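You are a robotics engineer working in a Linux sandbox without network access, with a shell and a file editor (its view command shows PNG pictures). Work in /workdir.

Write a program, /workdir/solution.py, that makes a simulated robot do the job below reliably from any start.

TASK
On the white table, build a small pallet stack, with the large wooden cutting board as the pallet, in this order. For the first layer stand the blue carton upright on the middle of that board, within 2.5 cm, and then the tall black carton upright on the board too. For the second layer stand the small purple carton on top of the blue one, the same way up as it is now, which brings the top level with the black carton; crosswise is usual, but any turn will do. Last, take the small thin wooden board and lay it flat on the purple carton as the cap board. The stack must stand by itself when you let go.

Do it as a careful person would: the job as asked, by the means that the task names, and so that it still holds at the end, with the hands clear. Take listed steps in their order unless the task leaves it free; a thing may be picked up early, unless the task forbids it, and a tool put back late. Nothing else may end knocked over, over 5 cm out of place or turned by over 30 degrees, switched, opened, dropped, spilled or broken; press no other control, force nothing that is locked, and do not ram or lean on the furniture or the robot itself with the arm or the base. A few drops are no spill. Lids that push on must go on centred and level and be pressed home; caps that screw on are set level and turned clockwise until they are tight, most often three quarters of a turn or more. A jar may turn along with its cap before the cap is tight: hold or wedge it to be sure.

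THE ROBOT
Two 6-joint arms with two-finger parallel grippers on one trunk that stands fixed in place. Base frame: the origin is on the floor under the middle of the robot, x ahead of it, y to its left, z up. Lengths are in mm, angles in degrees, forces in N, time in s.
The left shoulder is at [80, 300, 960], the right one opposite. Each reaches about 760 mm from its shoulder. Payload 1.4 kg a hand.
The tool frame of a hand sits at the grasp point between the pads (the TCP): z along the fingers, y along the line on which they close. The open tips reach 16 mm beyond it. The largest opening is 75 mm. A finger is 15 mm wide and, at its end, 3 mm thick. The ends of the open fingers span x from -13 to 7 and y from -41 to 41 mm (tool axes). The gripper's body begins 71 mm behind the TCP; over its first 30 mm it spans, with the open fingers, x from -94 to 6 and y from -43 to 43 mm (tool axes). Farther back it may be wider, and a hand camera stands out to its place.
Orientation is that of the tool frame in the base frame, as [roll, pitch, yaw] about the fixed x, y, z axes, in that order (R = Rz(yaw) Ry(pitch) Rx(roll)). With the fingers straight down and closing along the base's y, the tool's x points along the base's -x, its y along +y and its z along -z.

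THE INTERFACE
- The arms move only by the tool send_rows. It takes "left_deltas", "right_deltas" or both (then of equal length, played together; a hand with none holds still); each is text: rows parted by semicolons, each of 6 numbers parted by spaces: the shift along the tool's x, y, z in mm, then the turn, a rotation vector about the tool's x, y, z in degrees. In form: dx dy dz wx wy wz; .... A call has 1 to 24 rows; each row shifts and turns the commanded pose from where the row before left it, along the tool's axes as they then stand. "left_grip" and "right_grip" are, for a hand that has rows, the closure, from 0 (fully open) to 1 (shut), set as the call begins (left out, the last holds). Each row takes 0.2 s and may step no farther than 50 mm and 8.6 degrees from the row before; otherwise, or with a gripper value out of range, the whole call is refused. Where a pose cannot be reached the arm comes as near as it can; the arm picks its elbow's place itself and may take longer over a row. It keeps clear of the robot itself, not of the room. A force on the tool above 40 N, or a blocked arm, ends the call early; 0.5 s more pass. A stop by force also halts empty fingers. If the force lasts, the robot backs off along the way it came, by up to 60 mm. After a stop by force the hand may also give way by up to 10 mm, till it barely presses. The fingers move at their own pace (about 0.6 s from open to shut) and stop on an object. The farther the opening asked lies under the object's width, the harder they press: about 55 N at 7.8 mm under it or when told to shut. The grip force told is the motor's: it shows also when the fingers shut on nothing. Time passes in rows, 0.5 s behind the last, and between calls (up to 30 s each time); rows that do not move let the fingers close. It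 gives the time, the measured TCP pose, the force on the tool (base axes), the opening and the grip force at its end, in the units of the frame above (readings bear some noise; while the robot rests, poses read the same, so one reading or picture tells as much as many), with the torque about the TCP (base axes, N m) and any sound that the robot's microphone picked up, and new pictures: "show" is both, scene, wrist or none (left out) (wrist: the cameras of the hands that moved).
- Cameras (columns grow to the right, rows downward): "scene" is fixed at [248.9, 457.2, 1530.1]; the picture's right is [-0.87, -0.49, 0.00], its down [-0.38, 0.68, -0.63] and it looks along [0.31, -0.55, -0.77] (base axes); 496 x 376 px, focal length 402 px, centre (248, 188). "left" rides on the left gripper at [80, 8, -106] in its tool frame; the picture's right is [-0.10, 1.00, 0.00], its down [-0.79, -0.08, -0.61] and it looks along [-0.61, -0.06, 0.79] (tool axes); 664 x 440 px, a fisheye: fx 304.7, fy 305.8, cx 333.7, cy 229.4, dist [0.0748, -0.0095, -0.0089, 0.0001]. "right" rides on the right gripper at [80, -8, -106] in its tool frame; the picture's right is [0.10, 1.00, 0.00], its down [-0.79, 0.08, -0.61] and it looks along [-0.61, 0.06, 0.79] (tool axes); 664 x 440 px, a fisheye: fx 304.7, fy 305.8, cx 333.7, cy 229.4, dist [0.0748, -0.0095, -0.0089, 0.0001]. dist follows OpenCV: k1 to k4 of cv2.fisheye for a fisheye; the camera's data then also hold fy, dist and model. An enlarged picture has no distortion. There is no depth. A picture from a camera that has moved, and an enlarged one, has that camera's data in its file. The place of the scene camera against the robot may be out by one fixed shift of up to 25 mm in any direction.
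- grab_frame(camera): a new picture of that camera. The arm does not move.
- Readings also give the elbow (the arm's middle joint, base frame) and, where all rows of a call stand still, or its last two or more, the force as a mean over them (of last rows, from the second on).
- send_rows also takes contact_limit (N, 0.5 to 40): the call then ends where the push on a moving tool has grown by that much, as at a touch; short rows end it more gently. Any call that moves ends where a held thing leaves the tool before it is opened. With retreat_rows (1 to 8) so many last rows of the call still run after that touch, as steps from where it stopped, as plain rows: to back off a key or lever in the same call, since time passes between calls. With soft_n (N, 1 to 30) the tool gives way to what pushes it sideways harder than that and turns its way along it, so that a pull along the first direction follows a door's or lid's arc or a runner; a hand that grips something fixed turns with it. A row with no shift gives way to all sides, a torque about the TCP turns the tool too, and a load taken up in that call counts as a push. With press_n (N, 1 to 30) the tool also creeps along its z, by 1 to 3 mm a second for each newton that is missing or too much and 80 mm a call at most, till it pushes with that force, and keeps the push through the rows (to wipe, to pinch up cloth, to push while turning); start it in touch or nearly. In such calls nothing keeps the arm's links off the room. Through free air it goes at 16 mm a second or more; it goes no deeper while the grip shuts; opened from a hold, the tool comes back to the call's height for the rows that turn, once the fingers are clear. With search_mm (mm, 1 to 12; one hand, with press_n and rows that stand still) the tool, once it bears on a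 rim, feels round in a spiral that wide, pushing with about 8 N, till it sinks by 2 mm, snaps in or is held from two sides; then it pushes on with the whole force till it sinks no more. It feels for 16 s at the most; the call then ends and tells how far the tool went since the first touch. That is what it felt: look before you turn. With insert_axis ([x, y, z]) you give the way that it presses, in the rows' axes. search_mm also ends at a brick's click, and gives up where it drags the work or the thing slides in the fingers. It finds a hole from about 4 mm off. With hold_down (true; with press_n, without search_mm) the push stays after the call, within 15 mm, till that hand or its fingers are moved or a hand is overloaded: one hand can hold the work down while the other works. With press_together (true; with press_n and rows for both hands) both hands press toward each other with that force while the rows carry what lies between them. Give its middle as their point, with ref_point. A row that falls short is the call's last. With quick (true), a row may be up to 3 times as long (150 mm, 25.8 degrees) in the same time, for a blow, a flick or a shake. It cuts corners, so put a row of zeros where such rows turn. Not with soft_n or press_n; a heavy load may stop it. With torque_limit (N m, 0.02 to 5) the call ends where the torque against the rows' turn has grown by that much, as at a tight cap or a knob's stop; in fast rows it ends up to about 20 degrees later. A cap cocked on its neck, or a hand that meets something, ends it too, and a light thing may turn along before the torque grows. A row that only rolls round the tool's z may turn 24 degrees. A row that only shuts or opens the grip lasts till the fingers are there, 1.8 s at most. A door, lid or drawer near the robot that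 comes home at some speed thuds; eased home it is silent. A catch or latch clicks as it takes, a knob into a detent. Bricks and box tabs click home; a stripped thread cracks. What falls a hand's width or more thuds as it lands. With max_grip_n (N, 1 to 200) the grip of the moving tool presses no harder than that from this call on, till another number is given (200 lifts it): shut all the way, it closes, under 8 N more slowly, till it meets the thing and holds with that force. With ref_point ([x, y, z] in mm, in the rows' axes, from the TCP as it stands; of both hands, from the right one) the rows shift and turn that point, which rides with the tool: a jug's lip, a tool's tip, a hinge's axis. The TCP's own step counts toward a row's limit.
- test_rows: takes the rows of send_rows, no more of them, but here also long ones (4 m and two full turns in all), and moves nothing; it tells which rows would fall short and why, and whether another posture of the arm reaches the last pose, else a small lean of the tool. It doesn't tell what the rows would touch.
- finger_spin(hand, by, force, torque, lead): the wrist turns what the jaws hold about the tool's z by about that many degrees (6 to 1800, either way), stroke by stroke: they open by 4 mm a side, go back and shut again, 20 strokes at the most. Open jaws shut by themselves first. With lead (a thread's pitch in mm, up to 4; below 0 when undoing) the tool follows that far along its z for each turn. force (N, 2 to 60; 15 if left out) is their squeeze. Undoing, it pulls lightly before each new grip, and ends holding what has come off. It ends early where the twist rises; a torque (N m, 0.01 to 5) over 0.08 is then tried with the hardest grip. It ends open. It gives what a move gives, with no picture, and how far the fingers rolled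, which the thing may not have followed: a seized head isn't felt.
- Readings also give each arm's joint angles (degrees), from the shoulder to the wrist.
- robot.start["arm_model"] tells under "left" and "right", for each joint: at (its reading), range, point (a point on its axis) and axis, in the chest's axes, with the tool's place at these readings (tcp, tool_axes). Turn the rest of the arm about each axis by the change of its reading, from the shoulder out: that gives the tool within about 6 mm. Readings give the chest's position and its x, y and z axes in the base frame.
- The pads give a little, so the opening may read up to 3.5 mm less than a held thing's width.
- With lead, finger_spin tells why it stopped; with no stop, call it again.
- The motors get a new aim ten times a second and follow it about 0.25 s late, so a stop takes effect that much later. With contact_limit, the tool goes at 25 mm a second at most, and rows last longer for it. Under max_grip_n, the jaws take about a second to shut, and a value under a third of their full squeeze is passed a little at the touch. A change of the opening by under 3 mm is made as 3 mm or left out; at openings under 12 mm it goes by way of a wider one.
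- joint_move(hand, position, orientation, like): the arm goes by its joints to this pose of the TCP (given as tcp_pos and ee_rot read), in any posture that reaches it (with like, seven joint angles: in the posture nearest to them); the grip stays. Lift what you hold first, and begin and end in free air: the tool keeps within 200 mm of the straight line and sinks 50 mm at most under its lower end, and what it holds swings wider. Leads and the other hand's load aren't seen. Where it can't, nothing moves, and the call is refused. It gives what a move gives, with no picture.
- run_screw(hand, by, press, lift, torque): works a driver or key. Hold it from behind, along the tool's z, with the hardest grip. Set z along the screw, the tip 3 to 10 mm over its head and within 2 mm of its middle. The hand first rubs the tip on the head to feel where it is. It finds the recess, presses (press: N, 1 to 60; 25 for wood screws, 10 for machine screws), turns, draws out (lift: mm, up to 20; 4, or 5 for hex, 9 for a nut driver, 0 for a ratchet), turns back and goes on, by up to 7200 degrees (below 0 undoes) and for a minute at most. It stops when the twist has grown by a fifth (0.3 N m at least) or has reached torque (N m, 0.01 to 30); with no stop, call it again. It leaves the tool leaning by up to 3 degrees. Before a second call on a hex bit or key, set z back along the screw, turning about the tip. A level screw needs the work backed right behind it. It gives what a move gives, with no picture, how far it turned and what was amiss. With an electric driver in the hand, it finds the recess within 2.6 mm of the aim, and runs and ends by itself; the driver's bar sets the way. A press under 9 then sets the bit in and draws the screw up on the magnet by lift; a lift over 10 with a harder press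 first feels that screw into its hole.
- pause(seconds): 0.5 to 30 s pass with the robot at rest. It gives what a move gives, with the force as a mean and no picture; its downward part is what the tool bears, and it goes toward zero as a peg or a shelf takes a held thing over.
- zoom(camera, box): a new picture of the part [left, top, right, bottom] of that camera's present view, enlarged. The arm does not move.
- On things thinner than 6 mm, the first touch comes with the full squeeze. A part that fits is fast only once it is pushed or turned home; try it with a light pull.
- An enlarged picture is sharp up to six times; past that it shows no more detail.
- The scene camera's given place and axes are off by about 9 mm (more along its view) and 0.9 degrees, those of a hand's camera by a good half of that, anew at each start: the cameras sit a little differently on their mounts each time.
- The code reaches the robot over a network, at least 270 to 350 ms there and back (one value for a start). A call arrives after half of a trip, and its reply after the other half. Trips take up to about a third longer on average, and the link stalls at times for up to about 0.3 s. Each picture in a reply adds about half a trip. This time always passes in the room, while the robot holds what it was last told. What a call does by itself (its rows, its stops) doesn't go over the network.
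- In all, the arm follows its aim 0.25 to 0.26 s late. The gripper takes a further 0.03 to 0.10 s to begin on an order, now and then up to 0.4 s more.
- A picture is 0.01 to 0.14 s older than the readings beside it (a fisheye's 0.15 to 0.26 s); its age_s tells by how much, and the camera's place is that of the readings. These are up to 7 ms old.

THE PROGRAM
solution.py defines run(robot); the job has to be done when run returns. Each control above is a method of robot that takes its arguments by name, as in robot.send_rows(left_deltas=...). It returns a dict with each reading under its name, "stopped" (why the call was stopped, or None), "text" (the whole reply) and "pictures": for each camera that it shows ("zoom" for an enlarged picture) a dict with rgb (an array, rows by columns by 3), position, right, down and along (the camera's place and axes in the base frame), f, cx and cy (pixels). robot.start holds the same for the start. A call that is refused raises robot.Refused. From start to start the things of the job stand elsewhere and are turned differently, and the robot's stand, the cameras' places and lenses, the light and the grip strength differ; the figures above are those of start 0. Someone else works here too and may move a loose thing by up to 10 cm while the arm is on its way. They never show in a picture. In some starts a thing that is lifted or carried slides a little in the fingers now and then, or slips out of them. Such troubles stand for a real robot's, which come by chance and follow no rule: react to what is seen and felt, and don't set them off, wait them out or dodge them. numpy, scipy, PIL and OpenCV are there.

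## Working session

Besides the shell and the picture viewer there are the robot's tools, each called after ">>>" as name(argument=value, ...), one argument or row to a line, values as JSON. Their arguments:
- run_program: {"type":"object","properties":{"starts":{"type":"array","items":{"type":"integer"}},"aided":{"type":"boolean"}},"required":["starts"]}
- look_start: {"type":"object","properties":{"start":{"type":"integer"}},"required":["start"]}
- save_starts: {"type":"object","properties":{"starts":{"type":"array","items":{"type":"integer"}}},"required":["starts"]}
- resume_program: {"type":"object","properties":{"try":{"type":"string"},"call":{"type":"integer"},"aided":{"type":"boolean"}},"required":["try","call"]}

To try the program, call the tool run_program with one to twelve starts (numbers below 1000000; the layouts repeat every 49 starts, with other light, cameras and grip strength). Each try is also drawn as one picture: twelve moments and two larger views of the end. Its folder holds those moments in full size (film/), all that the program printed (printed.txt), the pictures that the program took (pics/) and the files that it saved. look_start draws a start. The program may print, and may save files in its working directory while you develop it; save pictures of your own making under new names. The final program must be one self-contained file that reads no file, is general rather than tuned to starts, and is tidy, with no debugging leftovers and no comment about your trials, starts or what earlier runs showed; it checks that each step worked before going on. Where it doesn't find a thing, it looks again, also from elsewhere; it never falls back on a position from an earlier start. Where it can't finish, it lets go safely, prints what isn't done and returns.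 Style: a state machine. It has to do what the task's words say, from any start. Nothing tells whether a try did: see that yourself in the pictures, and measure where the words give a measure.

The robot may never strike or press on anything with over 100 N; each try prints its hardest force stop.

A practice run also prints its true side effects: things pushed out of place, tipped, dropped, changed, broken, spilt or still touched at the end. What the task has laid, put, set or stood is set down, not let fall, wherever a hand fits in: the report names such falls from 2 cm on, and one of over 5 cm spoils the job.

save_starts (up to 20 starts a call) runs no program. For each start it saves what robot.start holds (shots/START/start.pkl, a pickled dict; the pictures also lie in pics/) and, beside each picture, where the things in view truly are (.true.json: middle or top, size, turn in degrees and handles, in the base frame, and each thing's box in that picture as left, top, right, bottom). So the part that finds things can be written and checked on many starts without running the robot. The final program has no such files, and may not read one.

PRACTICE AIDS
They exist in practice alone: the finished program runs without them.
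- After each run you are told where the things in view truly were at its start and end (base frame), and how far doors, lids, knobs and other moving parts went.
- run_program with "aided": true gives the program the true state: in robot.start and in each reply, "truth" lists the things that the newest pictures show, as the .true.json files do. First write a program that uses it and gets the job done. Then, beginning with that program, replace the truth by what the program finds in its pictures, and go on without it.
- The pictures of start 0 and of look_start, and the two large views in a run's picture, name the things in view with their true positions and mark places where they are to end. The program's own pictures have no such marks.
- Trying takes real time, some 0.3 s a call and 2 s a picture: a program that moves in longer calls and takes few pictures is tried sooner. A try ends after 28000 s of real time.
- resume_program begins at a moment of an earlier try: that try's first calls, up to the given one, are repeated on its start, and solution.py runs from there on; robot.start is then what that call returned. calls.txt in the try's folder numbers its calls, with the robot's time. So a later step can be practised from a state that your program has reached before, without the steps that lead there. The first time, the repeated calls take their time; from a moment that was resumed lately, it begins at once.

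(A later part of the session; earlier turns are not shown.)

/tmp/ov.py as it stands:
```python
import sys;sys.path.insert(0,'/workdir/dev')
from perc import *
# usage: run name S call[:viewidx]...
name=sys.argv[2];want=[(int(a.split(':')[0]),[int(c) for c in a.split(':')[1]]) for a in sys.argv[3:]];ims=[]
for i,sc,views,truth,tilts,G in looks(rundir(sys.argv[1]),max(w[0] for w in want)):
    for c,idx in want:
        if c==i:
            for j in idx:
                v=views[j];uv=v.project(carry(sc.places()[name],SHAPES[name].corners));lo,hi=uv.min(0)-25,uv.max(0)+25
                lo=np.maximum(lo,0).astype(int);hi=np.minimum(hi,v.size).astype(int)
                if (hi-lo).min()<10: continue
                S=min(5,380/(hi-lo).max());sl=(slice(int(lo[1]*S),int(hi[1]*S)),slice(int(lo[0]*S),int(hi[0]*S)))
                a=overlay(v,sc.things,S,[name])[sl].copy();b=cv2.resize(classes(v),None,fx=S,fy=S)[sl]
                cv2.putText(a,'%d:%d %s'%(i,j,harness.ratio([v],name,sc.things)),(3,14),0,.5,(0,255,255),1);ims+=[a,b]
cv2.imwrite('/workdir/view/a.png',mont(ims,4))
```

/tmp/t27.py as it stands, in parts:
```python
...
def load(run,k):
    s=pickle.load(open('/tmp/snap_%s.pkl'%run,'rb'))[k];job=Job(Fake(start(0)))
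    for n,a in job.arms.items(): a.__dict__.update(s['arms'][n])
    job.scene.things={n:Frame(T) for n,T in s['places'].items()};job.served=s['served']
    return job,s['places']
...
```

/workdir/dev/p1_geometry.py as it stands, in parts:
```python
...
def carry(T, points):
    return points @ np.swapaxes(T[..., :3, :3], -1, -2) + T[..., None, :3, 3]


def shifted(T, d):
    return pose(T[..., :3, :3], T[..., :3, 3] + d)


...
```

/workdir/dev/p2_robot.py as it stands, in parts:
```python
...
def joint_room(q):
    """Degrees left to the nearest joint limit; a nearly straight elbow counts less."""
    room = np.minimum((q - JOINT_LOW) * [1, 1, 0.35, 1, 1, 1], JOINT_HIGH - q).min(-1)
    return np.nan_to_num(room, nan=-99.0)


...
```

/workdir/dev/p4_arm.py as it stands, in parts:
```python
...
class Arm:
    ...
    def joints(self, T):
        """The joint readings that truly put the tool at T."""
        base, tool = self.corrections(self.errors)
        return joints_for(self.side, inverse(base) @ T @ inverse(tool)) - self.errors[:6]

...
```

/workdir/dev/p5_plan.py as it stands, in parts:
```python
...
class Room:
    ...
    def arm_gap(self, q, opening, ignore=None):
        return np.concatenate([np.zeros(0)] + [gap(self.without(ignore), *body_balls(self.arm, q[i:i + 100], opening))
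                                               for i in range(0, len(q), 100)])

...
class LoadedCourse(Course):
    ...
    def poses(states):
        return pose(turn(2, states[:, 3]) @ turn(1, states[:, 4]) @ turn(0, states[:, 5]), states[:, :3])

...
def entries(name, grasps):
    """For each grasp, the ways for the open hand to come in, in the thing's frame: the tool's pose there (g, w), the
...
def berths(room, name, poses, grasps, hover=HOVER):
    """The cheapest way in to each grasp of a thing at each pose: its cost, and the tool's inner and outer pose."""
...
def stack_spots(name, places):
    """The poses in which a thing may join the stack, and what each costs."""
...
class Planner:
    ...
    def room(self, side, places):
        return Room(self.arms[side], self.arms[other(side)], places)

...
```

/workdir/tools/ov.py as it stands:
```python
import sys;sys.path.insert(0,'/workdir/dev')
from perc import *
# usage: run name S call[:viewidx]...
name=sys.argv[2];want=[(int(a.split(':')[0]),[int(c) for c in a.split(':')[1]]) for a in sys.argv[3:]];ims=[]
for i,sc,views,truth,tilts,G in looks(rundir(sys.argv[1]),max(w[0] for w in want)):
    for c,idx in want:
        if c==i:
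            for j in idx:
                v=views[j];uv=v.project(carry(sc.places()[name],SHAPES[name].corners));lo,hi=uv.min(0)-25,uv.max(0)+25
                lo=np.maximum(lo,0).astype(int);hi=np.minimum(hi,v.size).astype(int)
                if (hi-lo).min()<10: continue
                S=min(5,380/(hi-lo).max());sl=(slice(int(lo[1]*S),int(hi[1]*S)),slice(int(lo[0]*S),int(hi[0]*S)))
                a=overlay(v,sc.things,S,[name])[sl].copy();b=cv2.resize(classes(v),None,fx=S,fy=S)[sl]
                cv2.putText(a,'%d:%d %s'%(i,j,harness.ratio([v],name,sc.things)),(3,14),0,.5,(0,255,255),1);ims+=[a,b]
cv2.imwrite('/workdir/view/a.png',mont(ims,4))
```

```bash
cd /workdir; sed -n '/^fetch t=705/,$p' runs/014_start4/trace.txt | cut -c1-200; cat > /tmp/t28.py <<'E'
from t27 import *
for run,k in(('014_start24',-1),('014_start24',-2),('014_start4',-2)):
    job,P=load(run,k);poses,pc=stack_spots('cap',P)
    under=[(SHAPES['black'],P['black'])];cr=gap(under,carry(poses,SKINS['cap']))
    print(run,k,'cap-black gap by yaw',cr[:18])
    for side in SIDES:
        a=job.arms[side];room=job.planner.room(side,P);G,C=GRASPS['cap'];inner,way,cost=entries('cap',G)
        stages=np.stack([shifted(inner,f*way) for f in(0,1,.5)],2);T=poses[None,:,None,None]@stages[:,None];q=a.joints(T);jr=joint_room(q).min(3)
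        ok=(jr>-3)&np.isfinite(cost)[:,None]&(cr>-10)[None,:,None]
        idx=np.argwhere(ok);gp=np.array([room.arm_gap(q[ok][:,s],52,'cap') for s in range(3)]).T
        pk=berths(room,'cap',P['cap'][None],G)[0][:,0]
        sc=np.minimum(np.minimum(gp.min(1),jr[ok]*2),cr[idx[:,1]]+3);print(side,len(idx))
        seen=set()
        for i in np.argsort(-sc):
            g,p,w=idx[i]
            if (g) in seen: continue
            seen.add(g);z=T[g,p,w,0,:3,2]
            print('  ',G[g,:3,3],'own %.1f'%C[g],'pick %.1f'%pk[g],'yaw',p*10,'w',w,'h%.0f'%np.degrees(np.arctan2(z[1],z[0])),'roll %d'%np.sign(G[g,2,1]),'jr %.1f'%jr[g,p,w],'gaps',gp[i],'cr %.0f'%cr[p],q[g,p,w,0])
            if len(seen)>7: break
E
cd /tmp; python3 /tmp/t28.py
```

```text
fetch t=705 cpu=201 cap right cost 5.4 serves None tilt 0 at [-73.  44.   0.] target [629.4 -98.  979.2]
  [328] *bla 18/32+22/44+11/34(-1,3,0,1)  
  [331] *bla 17/32+0/0+11/33(-1,2,0,1)  
  [336] *bla 17/32+0/0+10/28(-1,3,0,1)  
  [339] *bla 17/32+0/0+10/27(-1,3,0,1)  
  [342] *bla 26/31+0/0+0/15(11,-9,0,10)  
choose t=750 cpu=222 
withdraw t=750 cpu=227 
  [346]   
report t=768 cpu=231 
014_start24 -1 cap-black gap by yaw [-4.  -2.6 -3.3  0.2  3.6  3.8  5.   4.3  2.  -2.5 -4.3 -3.1 -4.8 -3.1 -4.6 -4.5 -4.4 -4.1]
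left 29996
   [73.  0.  0.] own 1.1 pick inf yaw 240 w 1 h-72 roll 1 jr 26.2 gaps [19.3 43.5 43.4] cr 5 [ 24.2  47.   89.4 -41.2  41.7 -90.6]
   [-73.  22.   0.] own 2.2 pick inf yaw 60 w 5 h-72 roll 1 jr 21.7 gaps [21.8 20.1 25.1] cr 5 [ 23.4  49.1  79.3 -25.7  41.6 -96.3]
   [73. 44.  0.] own 1.4 pick inf yaw 240 w 5 h-42 roll -1 jr 26.5 gaps [21.5 43.5 43.4] cr 5 [ 25.9  38.5 101.  -40.4  73.2  91.5]
   [-73.   0.   0.] own 2.8 pick inf yaw 60 w 0 h-42 roll -1 jr 22.9 gaps [14.1 43.5 43.4] cr 5 [ 23.8  50.5  89.8 -51.7  71.   94.3]
   [73.  0.  0.] own 0.8 pick inf yaw 240 w 7 h-82 roll 1 jr 14.1 gaps [28.  43.5 43.5] cr 5 [ 21.6  50.4  82.3 -35.2  29.2 -93.6]
   [73.  0.  0.] own 2.2 pick inf yaw 240 w 0 h-52 roll -1 jr 23.7 gaps [26.2 43.5 43.5] cr 5 [ 21.2  54.2  82.6 -48.2  58.4  94.3]
   [51.1 44.   0. ] own 0.7 pick inf yaw 240 w 5 h-62 roll -1 jr 22.5 gaps [20.3 43.5 43.5] cr 5 [ 23.2  47.4  83.8 -30.   51.   86.4]
   [-73.  44.   0.] own 3.1 pick inf yaw 60 w 5 h-82 roll 1 jr 13.8 gaps [19.3 43.5 43.5] cr 5 [  20.2   58.8   59.4  -10.3   28.9 -102.8]
right 32372
   [-73.  44.   0.] own 1.4 pick inf yaw 240 w 6 h38 roll -1 jr 14.0 gaps [15.3 46.1 45.3] cr 5 [  7.4  29.  133.9 -72.8  60.  -93. ]
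   [ 73. -44.   0.] own 2.1 pick inf yaw 60 w 8 h28 roll -1 jr 20.1 gaps [19.5 46.1 46.1] cr 5 [ 12.3  20.1 132.7 -52.2  75.1 -95.9]
   [-73.   0.   0.] own 2.2 pick 2.9 yaw 240 w 0 h48 roll 1 jr 22.7 gaps [31.2 46.1 43.7] cr 5 [ -4.9  46.1  98.7 -53.6  38.1  86.1]
   [-73.  22.   0.] own 0.7 pick 3.4 yaw 240 w 2 h68 roll 1 jr 6.9 gaps [19.7 46.1 45.9] cr 5 [-6.2 47.7 77.1 -0.1 19.8 53.8]
   [ 73. -44.   0.] own 0.9 pick inf yaw 60 w 0 h58 roll 1 jr 10.3 gaps [15.9 46.1 46.1] cr 5 [ -6.4  43.6 103.5 -55.7  26.7  85.8]
   [73. 22.  0.] own 3.5 pick inf yaw 60 w 2 h48 roll 1 jr 25.0 gaps [43.8 46.1 46.1] cr 5 [ -4.6  44.7  87.7 -24.9  39.6  73.2]
   [-73.  44.   0.] own 0.9 pick 1.6 yaw 240 w 6 h58 roll -1 jr 15.5 gaps [15.9 46.1 42.3] cr 5 [ -0.7  33.1 125.9 -69.4  31.9 -92.5]
   [-73.  22.   0.] own 0.9 pick 3.6 yaw 240 w 6 h58 roll 1 jr 15.1 gaps [18.2 46.1 33.4] cr 5 [ -6.1  47.2  96.4 -52.2  26.9  85.8]
014_start24 -2 cap-black gap by yaw [-3.4 -2.1 -2.6  1.   4.3  4.6  5.5  5.   2.6 -2.6 -3.5 -2.9 -4.1 -2.7 -4.  -3.8 -4.3 -3.3]
left 30040
   [ 73. -22.   0.] own 1.5 pick inf yaw 240 w 2 h-82 roll 1 jr 11.2 gaps [21.  43.5 43.5] cr 5 [  21.    53.    70.7  -16.3   29.7 -102.2]
   [51.1 44.   0. ] own 1.4 pick inf yaw 240 w 0 h-82 roll -1 jr 12.1 gaps [17.7 43.5 28.6] cr 5 [ 20.5  63.6  63.7 -39.   27.8  94.4]
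   [73. 22.  0.] own 0.9 pick inf yaw 240 w 7 h-62 roll -1 jr 23.6 gaps [40.5  9.2 20.9] cr 5 [ 20.1  51.8  81.2 -37.7  47.5  89.8]
   [-73. -44.   0.] own 1.0 pick inf yaw 60 w 1 h-52 roll -1 jr 26.4 gaps [25.5 38.  25.8] cr 5 [ 23.1  43.7  97.1 -46.4  60.4  91.6]
   [-73.  22.   0.] own 3.5 pick inf yaw 60 w 5 h-52 roll -1 jr 20.1 gaps [19.9 43.5 43.5] cr 5 [ 20.6  54.2  71.3 -25.2  58.3  88.3]
   [-73.  22.   0.] own 1.1 pick inf yaw 60 w 4 h-92 roll 1 jr 5.2 gaps [17.5 43.5 43.5] cr 5 [ 18.9  60.1  61.7 -18.5  16.8 -99.9]
   [73. 22.  0.] own 0.8 pick inf yaw 240 w 1 h-82 roll 1 jr 15.9 gaps [24.1 43.5 43.5] cr 5 [ 22.5  46.2  90.4 -39.4  30.1 -93.2]
   [-73.   0.   0.] own 0.8 pick inf yaw 60 w 0 h-82 roll -1 jr 8.9 gaps [25.8 43.5 43.5] cr 5 [ 17.2  75.7  39.2 -26.6  24.4  94.4]
right 32412
   [ 73. -22.   0.] own 2.6 pick inf yaw 60 w 6 h28 roll 1 jr 12.9 gaps [25.2 29.9 17.8] cr 5 [ -0.4  35.6 120.6 -65.2  62.5  86.6]
   [ 73. -44.   0.] own 2.9 pick inf yaw 60 w 7 h18 roll 1 jr 21.9 gaps [19.4 27.5 27.1] cr 5 [  3.4  26.1 130.5 -60.4  76.3  85.4]
   [-73.   0.   0.] own 1.6 pick 4.7 yaw 240 w 7 h58 roll 1 jr 15.1 gaps [30.3 45.8 31.7] cr 5 [ -5.8  47.7  88.  -33.4  27.6  76.2]
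   [ 73. -22.   0.] own 1.9 pick inf yaw 60 w 5 h38 roll -1 jr 18.9 gaps [18.2 24.4 23.3] cr 5 [  6.8  23.9 125.5 -47.3  59.8 -99.1]
   [-73.  22.   0.] own 1.3 pick 2.7 yaw 240 w 7 h48 roll 1 jr 28.5 gaps [21.  45.8 31.6] cr 5 [ -4.9  39.2 105.3 -45.2  38.3  79.8]
   [-73.  44.   0.] own 2.1 pick inf yaw 240 w 2 h28 roll -1 jr 16.6 gaps [19.5 45.8 45.8] cr 5 [ 12.1  19.7 132.5 -51.3  74.8 -95.9]
   [-73.   0.   0.] own 1.1 pick 2.7 yaw 240 w 6 h68 roll -1 jr 4.8 gaps [27.6 45.8 45.8] cr 5 [ -3.4  42.4 106.4 -59.1  19.2 -92.4]
   [-73.  44.   0.] own 1.0 pick 3.0 yaw 240 w 2 h48 roll 1 jr 23.4 gaps [19.7 45.8 45.8] cr 5 [ -4.9  32.6 109.8 -35.1  39.1  73.4]
014_start4 -2 cap-black gap by yaw [-2.4 -2.1 -1.7  2.9  7.6  9.4 10.2 10.5  6.4 -1.2 -3.2 -3.7 -3.7 -3.5 -3.5 -3.1 -3.8 -2.6]
left 30136
   [ 73. -22.   0.] own 2.9 pick inf yaw 70 w 5 h-44 roll -1 jr 24.2 gaps [28.8 44.4 44.4] cr 10 [ 19.8  48.   82.9 -30.9  66.1  88.2]
   [73. 22.  0.] own 1.1 pick inf yaw 70 w 0 h-74 roll 1 jr 24.8 gaps [16.5 44.4 38.1] cr 10 [ 22.8  46.   98.4 -56.1  39.  -86.7]
   [-51.1 -44.    0. ] own 1.9 pick inf yaw 250 w 0 h-74 roll -1 jr 20.7 gaps [15.6 41.6 19.4] cr 10 [ 20.3  58.7  72.9 -43.2  36.2  93.2]
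   [-73.  22.   0.] own 0.8 pick inf yaw 250 w 4 h-84 roll 1 jr 14.1 gaps [25.7 44.4 44.4] cr 10 [ 17.5  53.5  75.5 -28.3  24.2 -98.1]
   [-73. -22.   0.] own 1.3 pick inf yaw 250 w 5 h-34 roll -1 jr 26.7 gaps [26.9 44.4 44.4] cr 10 [ 25.9  38.4 100.7 -40.   81.9  91.3]
   [ 73. -44.   0.] own 3.1 pick inf yaw 70 w 7 h-64 roll -1 jr 13.7 gaps [22.4 44.4 44.4] cr 10 [ 14.7  65.8  52.8 -22.1  40.9  87. ]
   [73. 44.  0.] own 2.2 pick inf yaw 70 w 1 h-74 roll -1 jr 20.9 gaps [17.9 44.4 22.5] cr 10 [ 18.4  53.3  77.1 -32.8  34.6  85.6]
   [51.1 44.   0. ] own 1.4 pick inf yaw 70 w 5 h-64 roll -1 jr 19.2 gaps [14.6 44.4 44.4] cr 10 [ 21.8  48.6  80.9 -27.2  48.5  83.7]
right 32672
   [ 73. -44.   0.] own 2.9 pick inf yaw 250 w 8 h36 roll 1 jr 33.1 gaps [27.  43.4 26.8] cr 10 [ -0.4  34.2 108.2 -39.9  54.4  80.2]
   [-73.  44.   0.] own 3.8 pick inf yaw 70 w 0 h26 roll 1 jr 16.9 gaps [29.3 45.5 37.7] cr 10 [  2.3  37.3 116.9 -63.8  66.5  87.4]
   [73. 22.  0.] own 1.9 pick inf yaw 70 w 3 h-24 roll -1 jr 9.4 gaps [15.7 45.4 31.2] cr 10 [ 44.2  60.3  69.  -38.2 157.8 -91.3]
   [-73.  22.   0.] own 1.9 pick 2.7 yaw 70 w 2 h56 roll -1 jr 7.8 gaps [24.8 45.5 45.5] cr 10 [   3.    33.8  107.2  -35.1   37.7 -104.9]
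   [ 73. -44.   0.] own 2.1 pick inf yaw 250 w 7 h46 roll -1 jr 20.1 gaps [23.9 45.5 45.5] cr 10 [  5.8  31.1 120.1 -55.   49.5 -96.4]
   [-73.  22.   0.] own 2.6 pick 2.7 yaw 70 w 7 h46 roll 1 jr 28.6 gaps [31.8 45.5 18.4] cr 10 [ -1.8  44.5  95.3 -42.1  42.6  81.8]
   [73.  0.  0.] own 2.8 pick inf yaw 250 w 0 h56 roll 1 jr 14.8 gaps [36.5 45.5 45.5] cr 10 [ -2.5  56.5  78.1 -44.2  31.7  87.1]
   [-73.   0.   0.] own 2.8 pick 3.3 yaw 70 w 6 h56 roll 1 jr 20.8 gaps [36.5 45.5 17.2] cr 10 [ -2.5  56.5  78.1 -44.2  31.7  87.1]
```

```bash
cd /workdir; cat /tmp/t25.out; grep -h 'tin' runs/014_start28/trace.txt | grep -o '^  \[[0-9]*\]\|\*tin [^ ]*' | paste - - | awk 'NR%3==0' | head -30; timeout 500 python3 tools/ov.py 014_start28 tin 86:012 90:012
```

```text
Not done: no safe way was found to move the cap board. The cap board is not upright on the purple carton.
Interrupted: stopped in row 8 (left hand): the held thing left the tool; the commanded pose is now the measured one
Not done: no safe way was found to move the cap board. The cap board is not upright on the purple carton.
Interrupted: out of reach
The stack is built.
*tin 0/0+13/21+10/26(-0,-1,0,0)	  [72]
*tin 25/55+13/21+1/4(1,-2,1,0)	  [90]
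*tin 0/0+21/49+4/7(-1,-2,1,0)	  [204]
*tin 38/87+15/26+0/0(-1,-1,1,0)	  [290]
*tin 31/82+15/38+1/4(-0,-0,1,0)	  [299]
*tin 0/0+15/38+2/7(-1,-1,1,0)	  [308]
*tin 0/0+18/38+0/0(16,9,0,0)	  [319]
*tin 0/0+20/38+0/0(16,9,0,0)	  [334]
*tin 0/0+20/38+0/0(16,9,0,0)	  [345]
*tin 0/0+19/37+0/0(16,9,0,0)	Traceback (most recent call last):
  File "/workdir/tools/ov.py", line 15, in <module>
    cv2.imwrite('/workdir/view/a.png',mont(ims,4))
                                      ~~~~^^^^^^^
  File "/workdir/dev/mont.py", line 3, in mont
    h=max(i.shape[0] for i in ims);w=max(i.shape[1] for i in ims)
ValueError: max() iterable argument is empty
```

View /workdir/view/a.png

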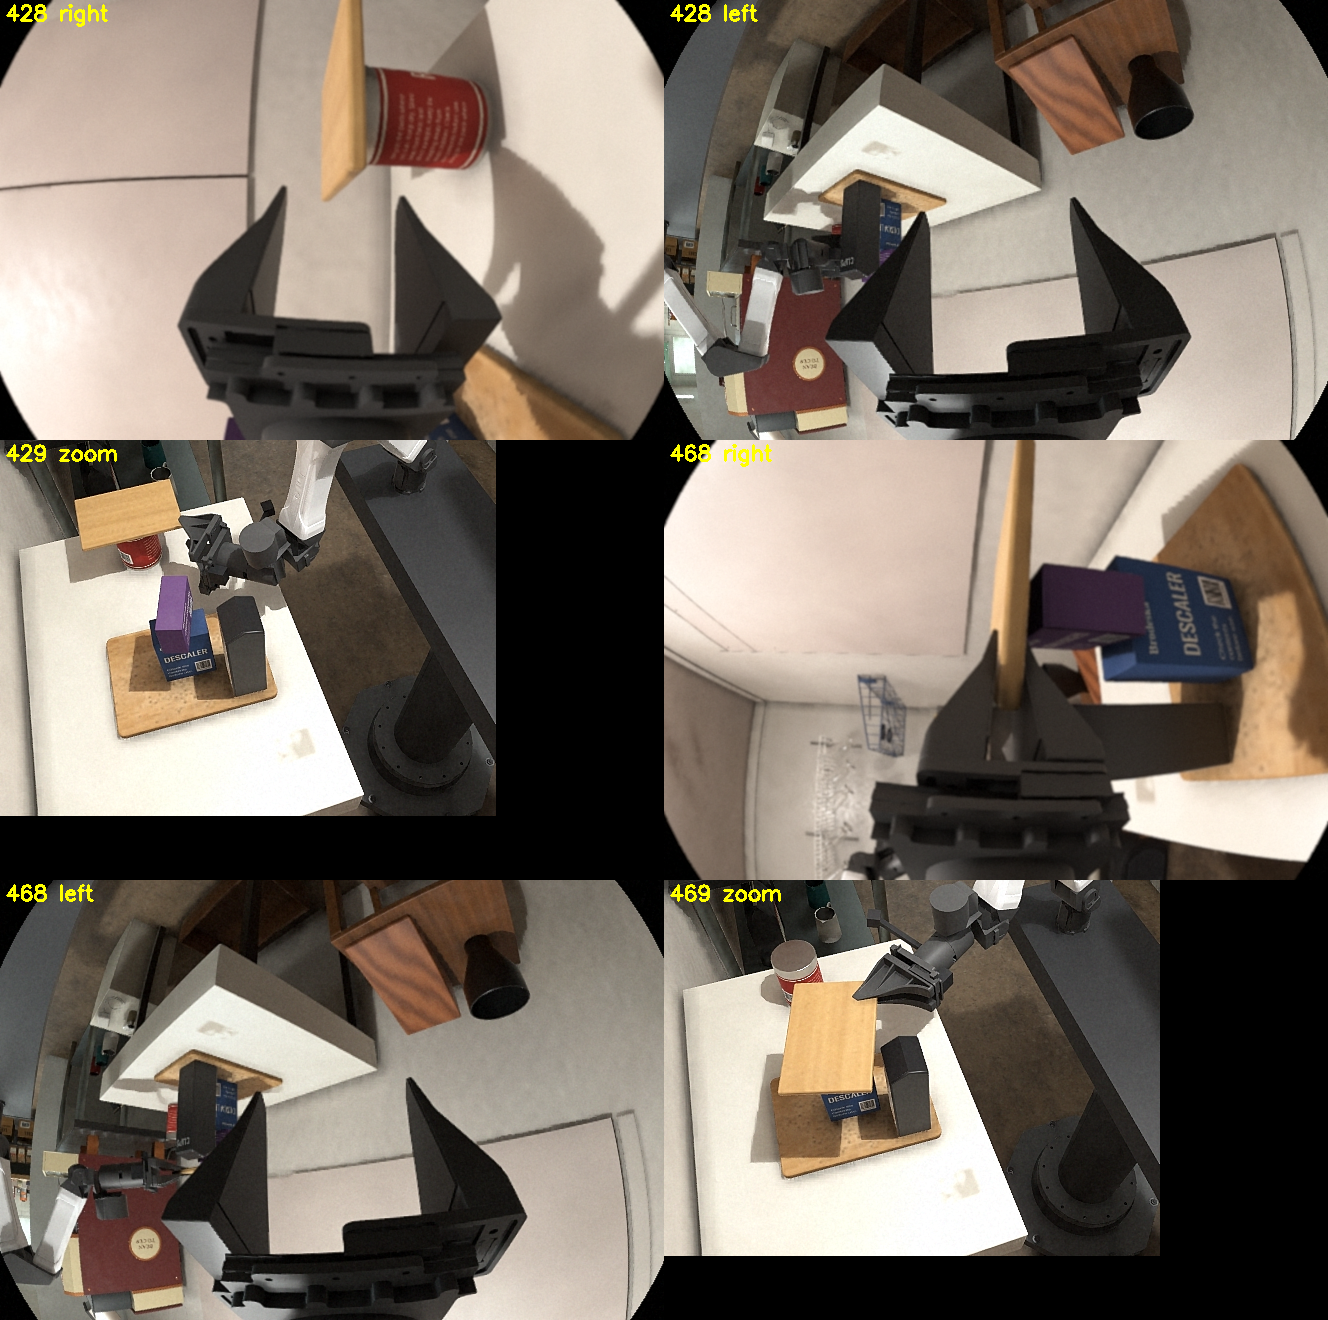

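```bash
cd /workdir; timeout 500 python3 tools/ov.py 014_start28 tin 85:012 289:012
```

```text
(no output)
```

View /workdir/view/a.png

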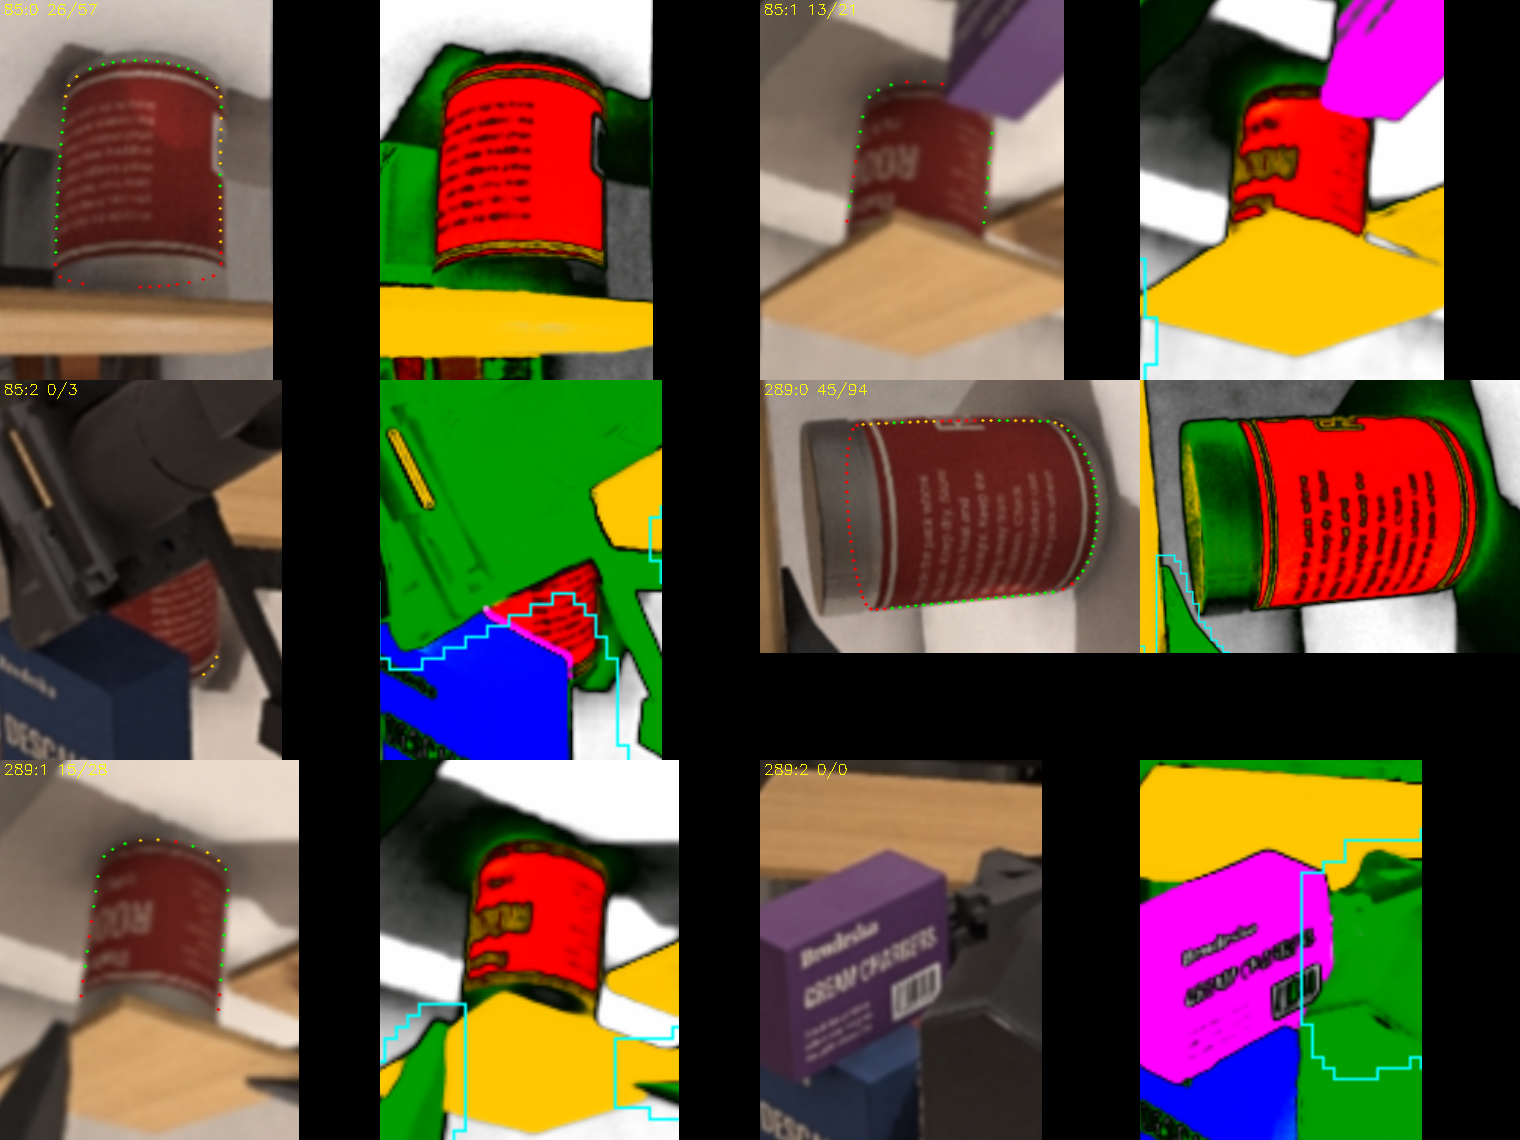

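```bash
cd /workdir; python3 - <<'E'
import pickle,numpy as np
np.set_printoptions(precision=1,suppress=True,linewidth=220)
for r in pickle.load(open('/tmp/rec_014_start28.pkl','rb')):
    if r['i']>300: print(r['i'],r['state'],'rows',r['rows'],'q',r['q'],'due-q',r['due']-r['q'],'told-q',r['told']-r['q'],'sag',r['sag'],'%.0f %.1f'%(r['d'],r['a']))
E
```

```text
303 carry rows 10 q [ 57.   48.4  72.  -23.  151.6  99.8] due-q [-0.1 -0.4  1.  -0.2 -0.2 -0.1] told-q [ 0.3 -1.7 -0.3 -2.4  0.6  0.3] sag [ 0.  -0.7 -0.5 -1.7  0.2  0.2] 3 0.5
306 carry rows 8 q [ 56.3  40.8  89.  -30.6 154.5 101.3] due-q [ 0.1 -0.1  0.1  0.1  0.2  0.3] told-q [-0.  -1.7 -0.4 -2.1  0.9  0.6] sag [ 0.  -0.6 -0.5 -1.6  0.3  0.2] 1 0.3
309 carry rows 3 q [ 56.2  39.6  91.3 -30.7 155.2 102.2] due-q [-0.   0.1  0.3 -0.7  0.2 -0.1] told-q [-0.  -1.6 -0.1 -2.8  1.1  0.4] sag [ 0.  -0.6 -0.5 -1.5  0.3  0.2] 1 0.3
312 set_down rows 17 q [ 56.1  40.8  94.3 -41.5 155.7  97.7] due-q [-0.1  1.2 -0.1 -0.5 -0.5 -0.6] told-q [-0.1  0.4 -0.3 -3.2  0.4 -0.5] sag [ 0.  -0.6 -0.5 -1.6  0.1  0.2] 11 1.2
313 set_down rows 17 q [ 56.   45.4  96.  -53.7 155.1  91.9] due-q [-0.2 -0.2  0.1  0.4 -0.2  0.1] told-q [-0.3 -0.  -0.2 -2.7 -0.5 -0.3] sag [ 0.  -0.6 -0.5 -1.6 -0.1  0.2] 1 0.2
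316 set_down rows 4 q [ 55.9  46.   96.3 -55.8 154.6  91.5] due-q [-0.1  0.3  0.2  1.1  0.   0.6] told-q [-0.3  0.3 -0.  -1.7 -0.4  0.3] sag [ 0.  -0.6 -0.5 -1.6 -0.1  0.2] 8 1.1
317 set_down rows 3 q [ 55.9  46.   96.4 -55.9 154.5  91.9] due-q [-0.1  0.3  0.1  1.1  0.1  0.2] told-q [-0.3  0.6  0.1 -0.2 -0.3  0.7] sag [ 0.  -0.6 -0.5 -1.6 -0.1  0.2] 8 1.4
320 set_down rows 17 q [ 55.7  43.3  95.8 -45.2 153.7  98.5] due-q [ 0.1 -0.5 -0.2  1.1  0.3 -0.3] told-q [-0.3 -0.8 -0.8  0.7  0.3  0.4] sag [ 0.  -0.6 -0.5 -1.6  0.1  0.2] 3 0.7
321 set_down rows 17 q [ 55.6  40.3  93.8 -32.9 153.5 104.2] due-q [ 0.1 -0.2 -0.1  0.5 -0.2 -0. ] told-q [-0.2 -0.9 -0.9  1.   0.2  0.4] sag [ 0.  -0.6 -0.5 -1.6  0.3  0.2] 1 0.4
322 set_down rows 17 q [ 55.3  38.2  91.  -21.3 152.4 109.7] due-q [ 0.1  0.  -0.1  0.6 -0.4  0.1] told-q [-0.1 -0.8 -0.9  1.3  0.1  0.5] sag [ 0.  -0.6 -0.5 -1.6  0.5  0.2] 3 0.7
323 set_down rows 2 q [ 55.4  38.1  90.6 -20.1 152.3 110. ] due-q [ 0.1  0.2  0.3 -0.5 -0.3 -0.2] told-q [-0.  -0.7 -0.6  0.2 -0.1  0.3] sag [ 0.  -0.6 -0.5 -1.6  0.5  0.2] 3 0.4
326 set_down rows 17 q [ 55.6  39.7  93.3 -29.5 153.4 105.3] due-q [-0.   0.5  0.1 -1.8  0.2 -0.7] told-q [ 0.2  0.7  0.1 -2.1  0.5 -0.8] sag [ 0.  -0.6 -0.5 -1.6  0.4  0.2] 1 0.7
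327 set_down rows 17 q [ 55.7  43.   95.3 -42.7 154.5  98.3] due-q [ 0.   0.1 -0.2  0.2 -0.1  0.5] told-q [ 0.3  0.7 -0.1 -1.6  0.2 -0.1] sag [ 0.  -0.6 -0.5 -1.6  0.2  0.2] 1 0.4
328 set_down rows 17 q [ 56.   46.1  95.7 -54.9 154.7  92.7] due-q [-0.1  0.4  0.2  1.3  0.2  0.1] told-q [ 0.2  1.   0.2 -0.4  0.3 -0.1] sag [ 0.  -0.6 -0.5 -1.6 -0.   0.2] 10 1.8
329 set_down rows 3 q [ 56.2  46.3  95.6 -54.2 154.9  92.3] due-q [-0.3  0.2  0.3  0.6  0.   0.5] told-q [-0.1  1.2  0.4  0.6  0.2  0.4] sag [ 0.  -0.6 -0.5 -1.6 -0.   0.2] 7 0.8
332 carry rows 8 q [ 57.   46.5  88.3 -37.7 160.2  99.5] due-q [ 0.4 -0.5 -0.8  0.1  0.6 -0.3] told-q [ 0.3 -0.3 -0.9  0.6  1.   0.7] sag [ 0.  -0.6 -0.5 -1.4  0.2  0.2] 11 1.0
335 carry rows 11 q [ 58.1  47.9  75.6 -11.6 165.6 112.7] due-q [ 0.2 -0.6 -0.1 -2.6  0.1 -1.1] told-q [ 0.4 -0.  -0.9 -1.9  1.3 -0.3] sag [ 0.  -0.6 -0.5 -1.2  0.6  0.2] 14 2.3
338 set_down rows 14 q [ 58.4  48.7  77.9 -20.8 167.1 107.3] due-q [-0.   0.   0.2 -0.3 -0.3  0.3] told-q [ 0.3  0.1 -0.1 -2.3  0.9 -0.2] sag [ 0.  -0.6 -0.5 -1.2  0.5  0.2] 1 0.6
339 set_down rows 14 q [ 58.5  49.6  80.  -28.2 167.3 104.1] due-q [ 0.   0.4 -0.1 -2.4  0.4 -1.9] told-q [ 0.4  0.5 -0.2 -4.7  1.1 -2.2] sag [ 0.  -0.6 -0.5 -1.2  0.3  0.2] 2 0.6
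340 set_down rows 14 q [ 58.7  51.7  81.2 -39.9 168.6  95.9] due-q [-0.   0.  -0.2 -0.2 -0.3  0.5] told-q [ 0.4  0.5 -0.3 -3.6  0.5 -1.3] sag [ 0.  -0.6 -0.4 -1.2  0.1  0.2] 2 0.9
343 set_down rows 6 q [ 58.7  53.   82.3 -45.8 167.9  93.3] due-q [-0.  -0.4  0.1  2.4 -0.3  2.1] told-q [ 0.3  0.1 -0.2 -1.1 -0.3  0.7] sag [ 0.  -0.6 -0.4 -1.2  0.1  0.2] 1 0.6
346 let_go rows 2 q [ 58.7  53.   82.4 -45.4 167.9  94.2] due-q [ 0.1 -0.  -0.1 -0.3  0.1 -0.9] told-q [ 0.2  0.4  0.2 -0.6 -0.2 -1.1] sag [ 0. -0. -0. -0. -0.  0.] 1 0.4
348 recover rows 2 q [ 58.7  53.2  82.4 -47.  167.8  92.3] due-q [ 0.  -0.2 -0.1  1.2  0.1  1. ] told-q [ 0.3  0.1 -0.7  0.5  0.   0.5] sag [ 0. -0. -0. -0. -0.  0.] 0 0.3
```

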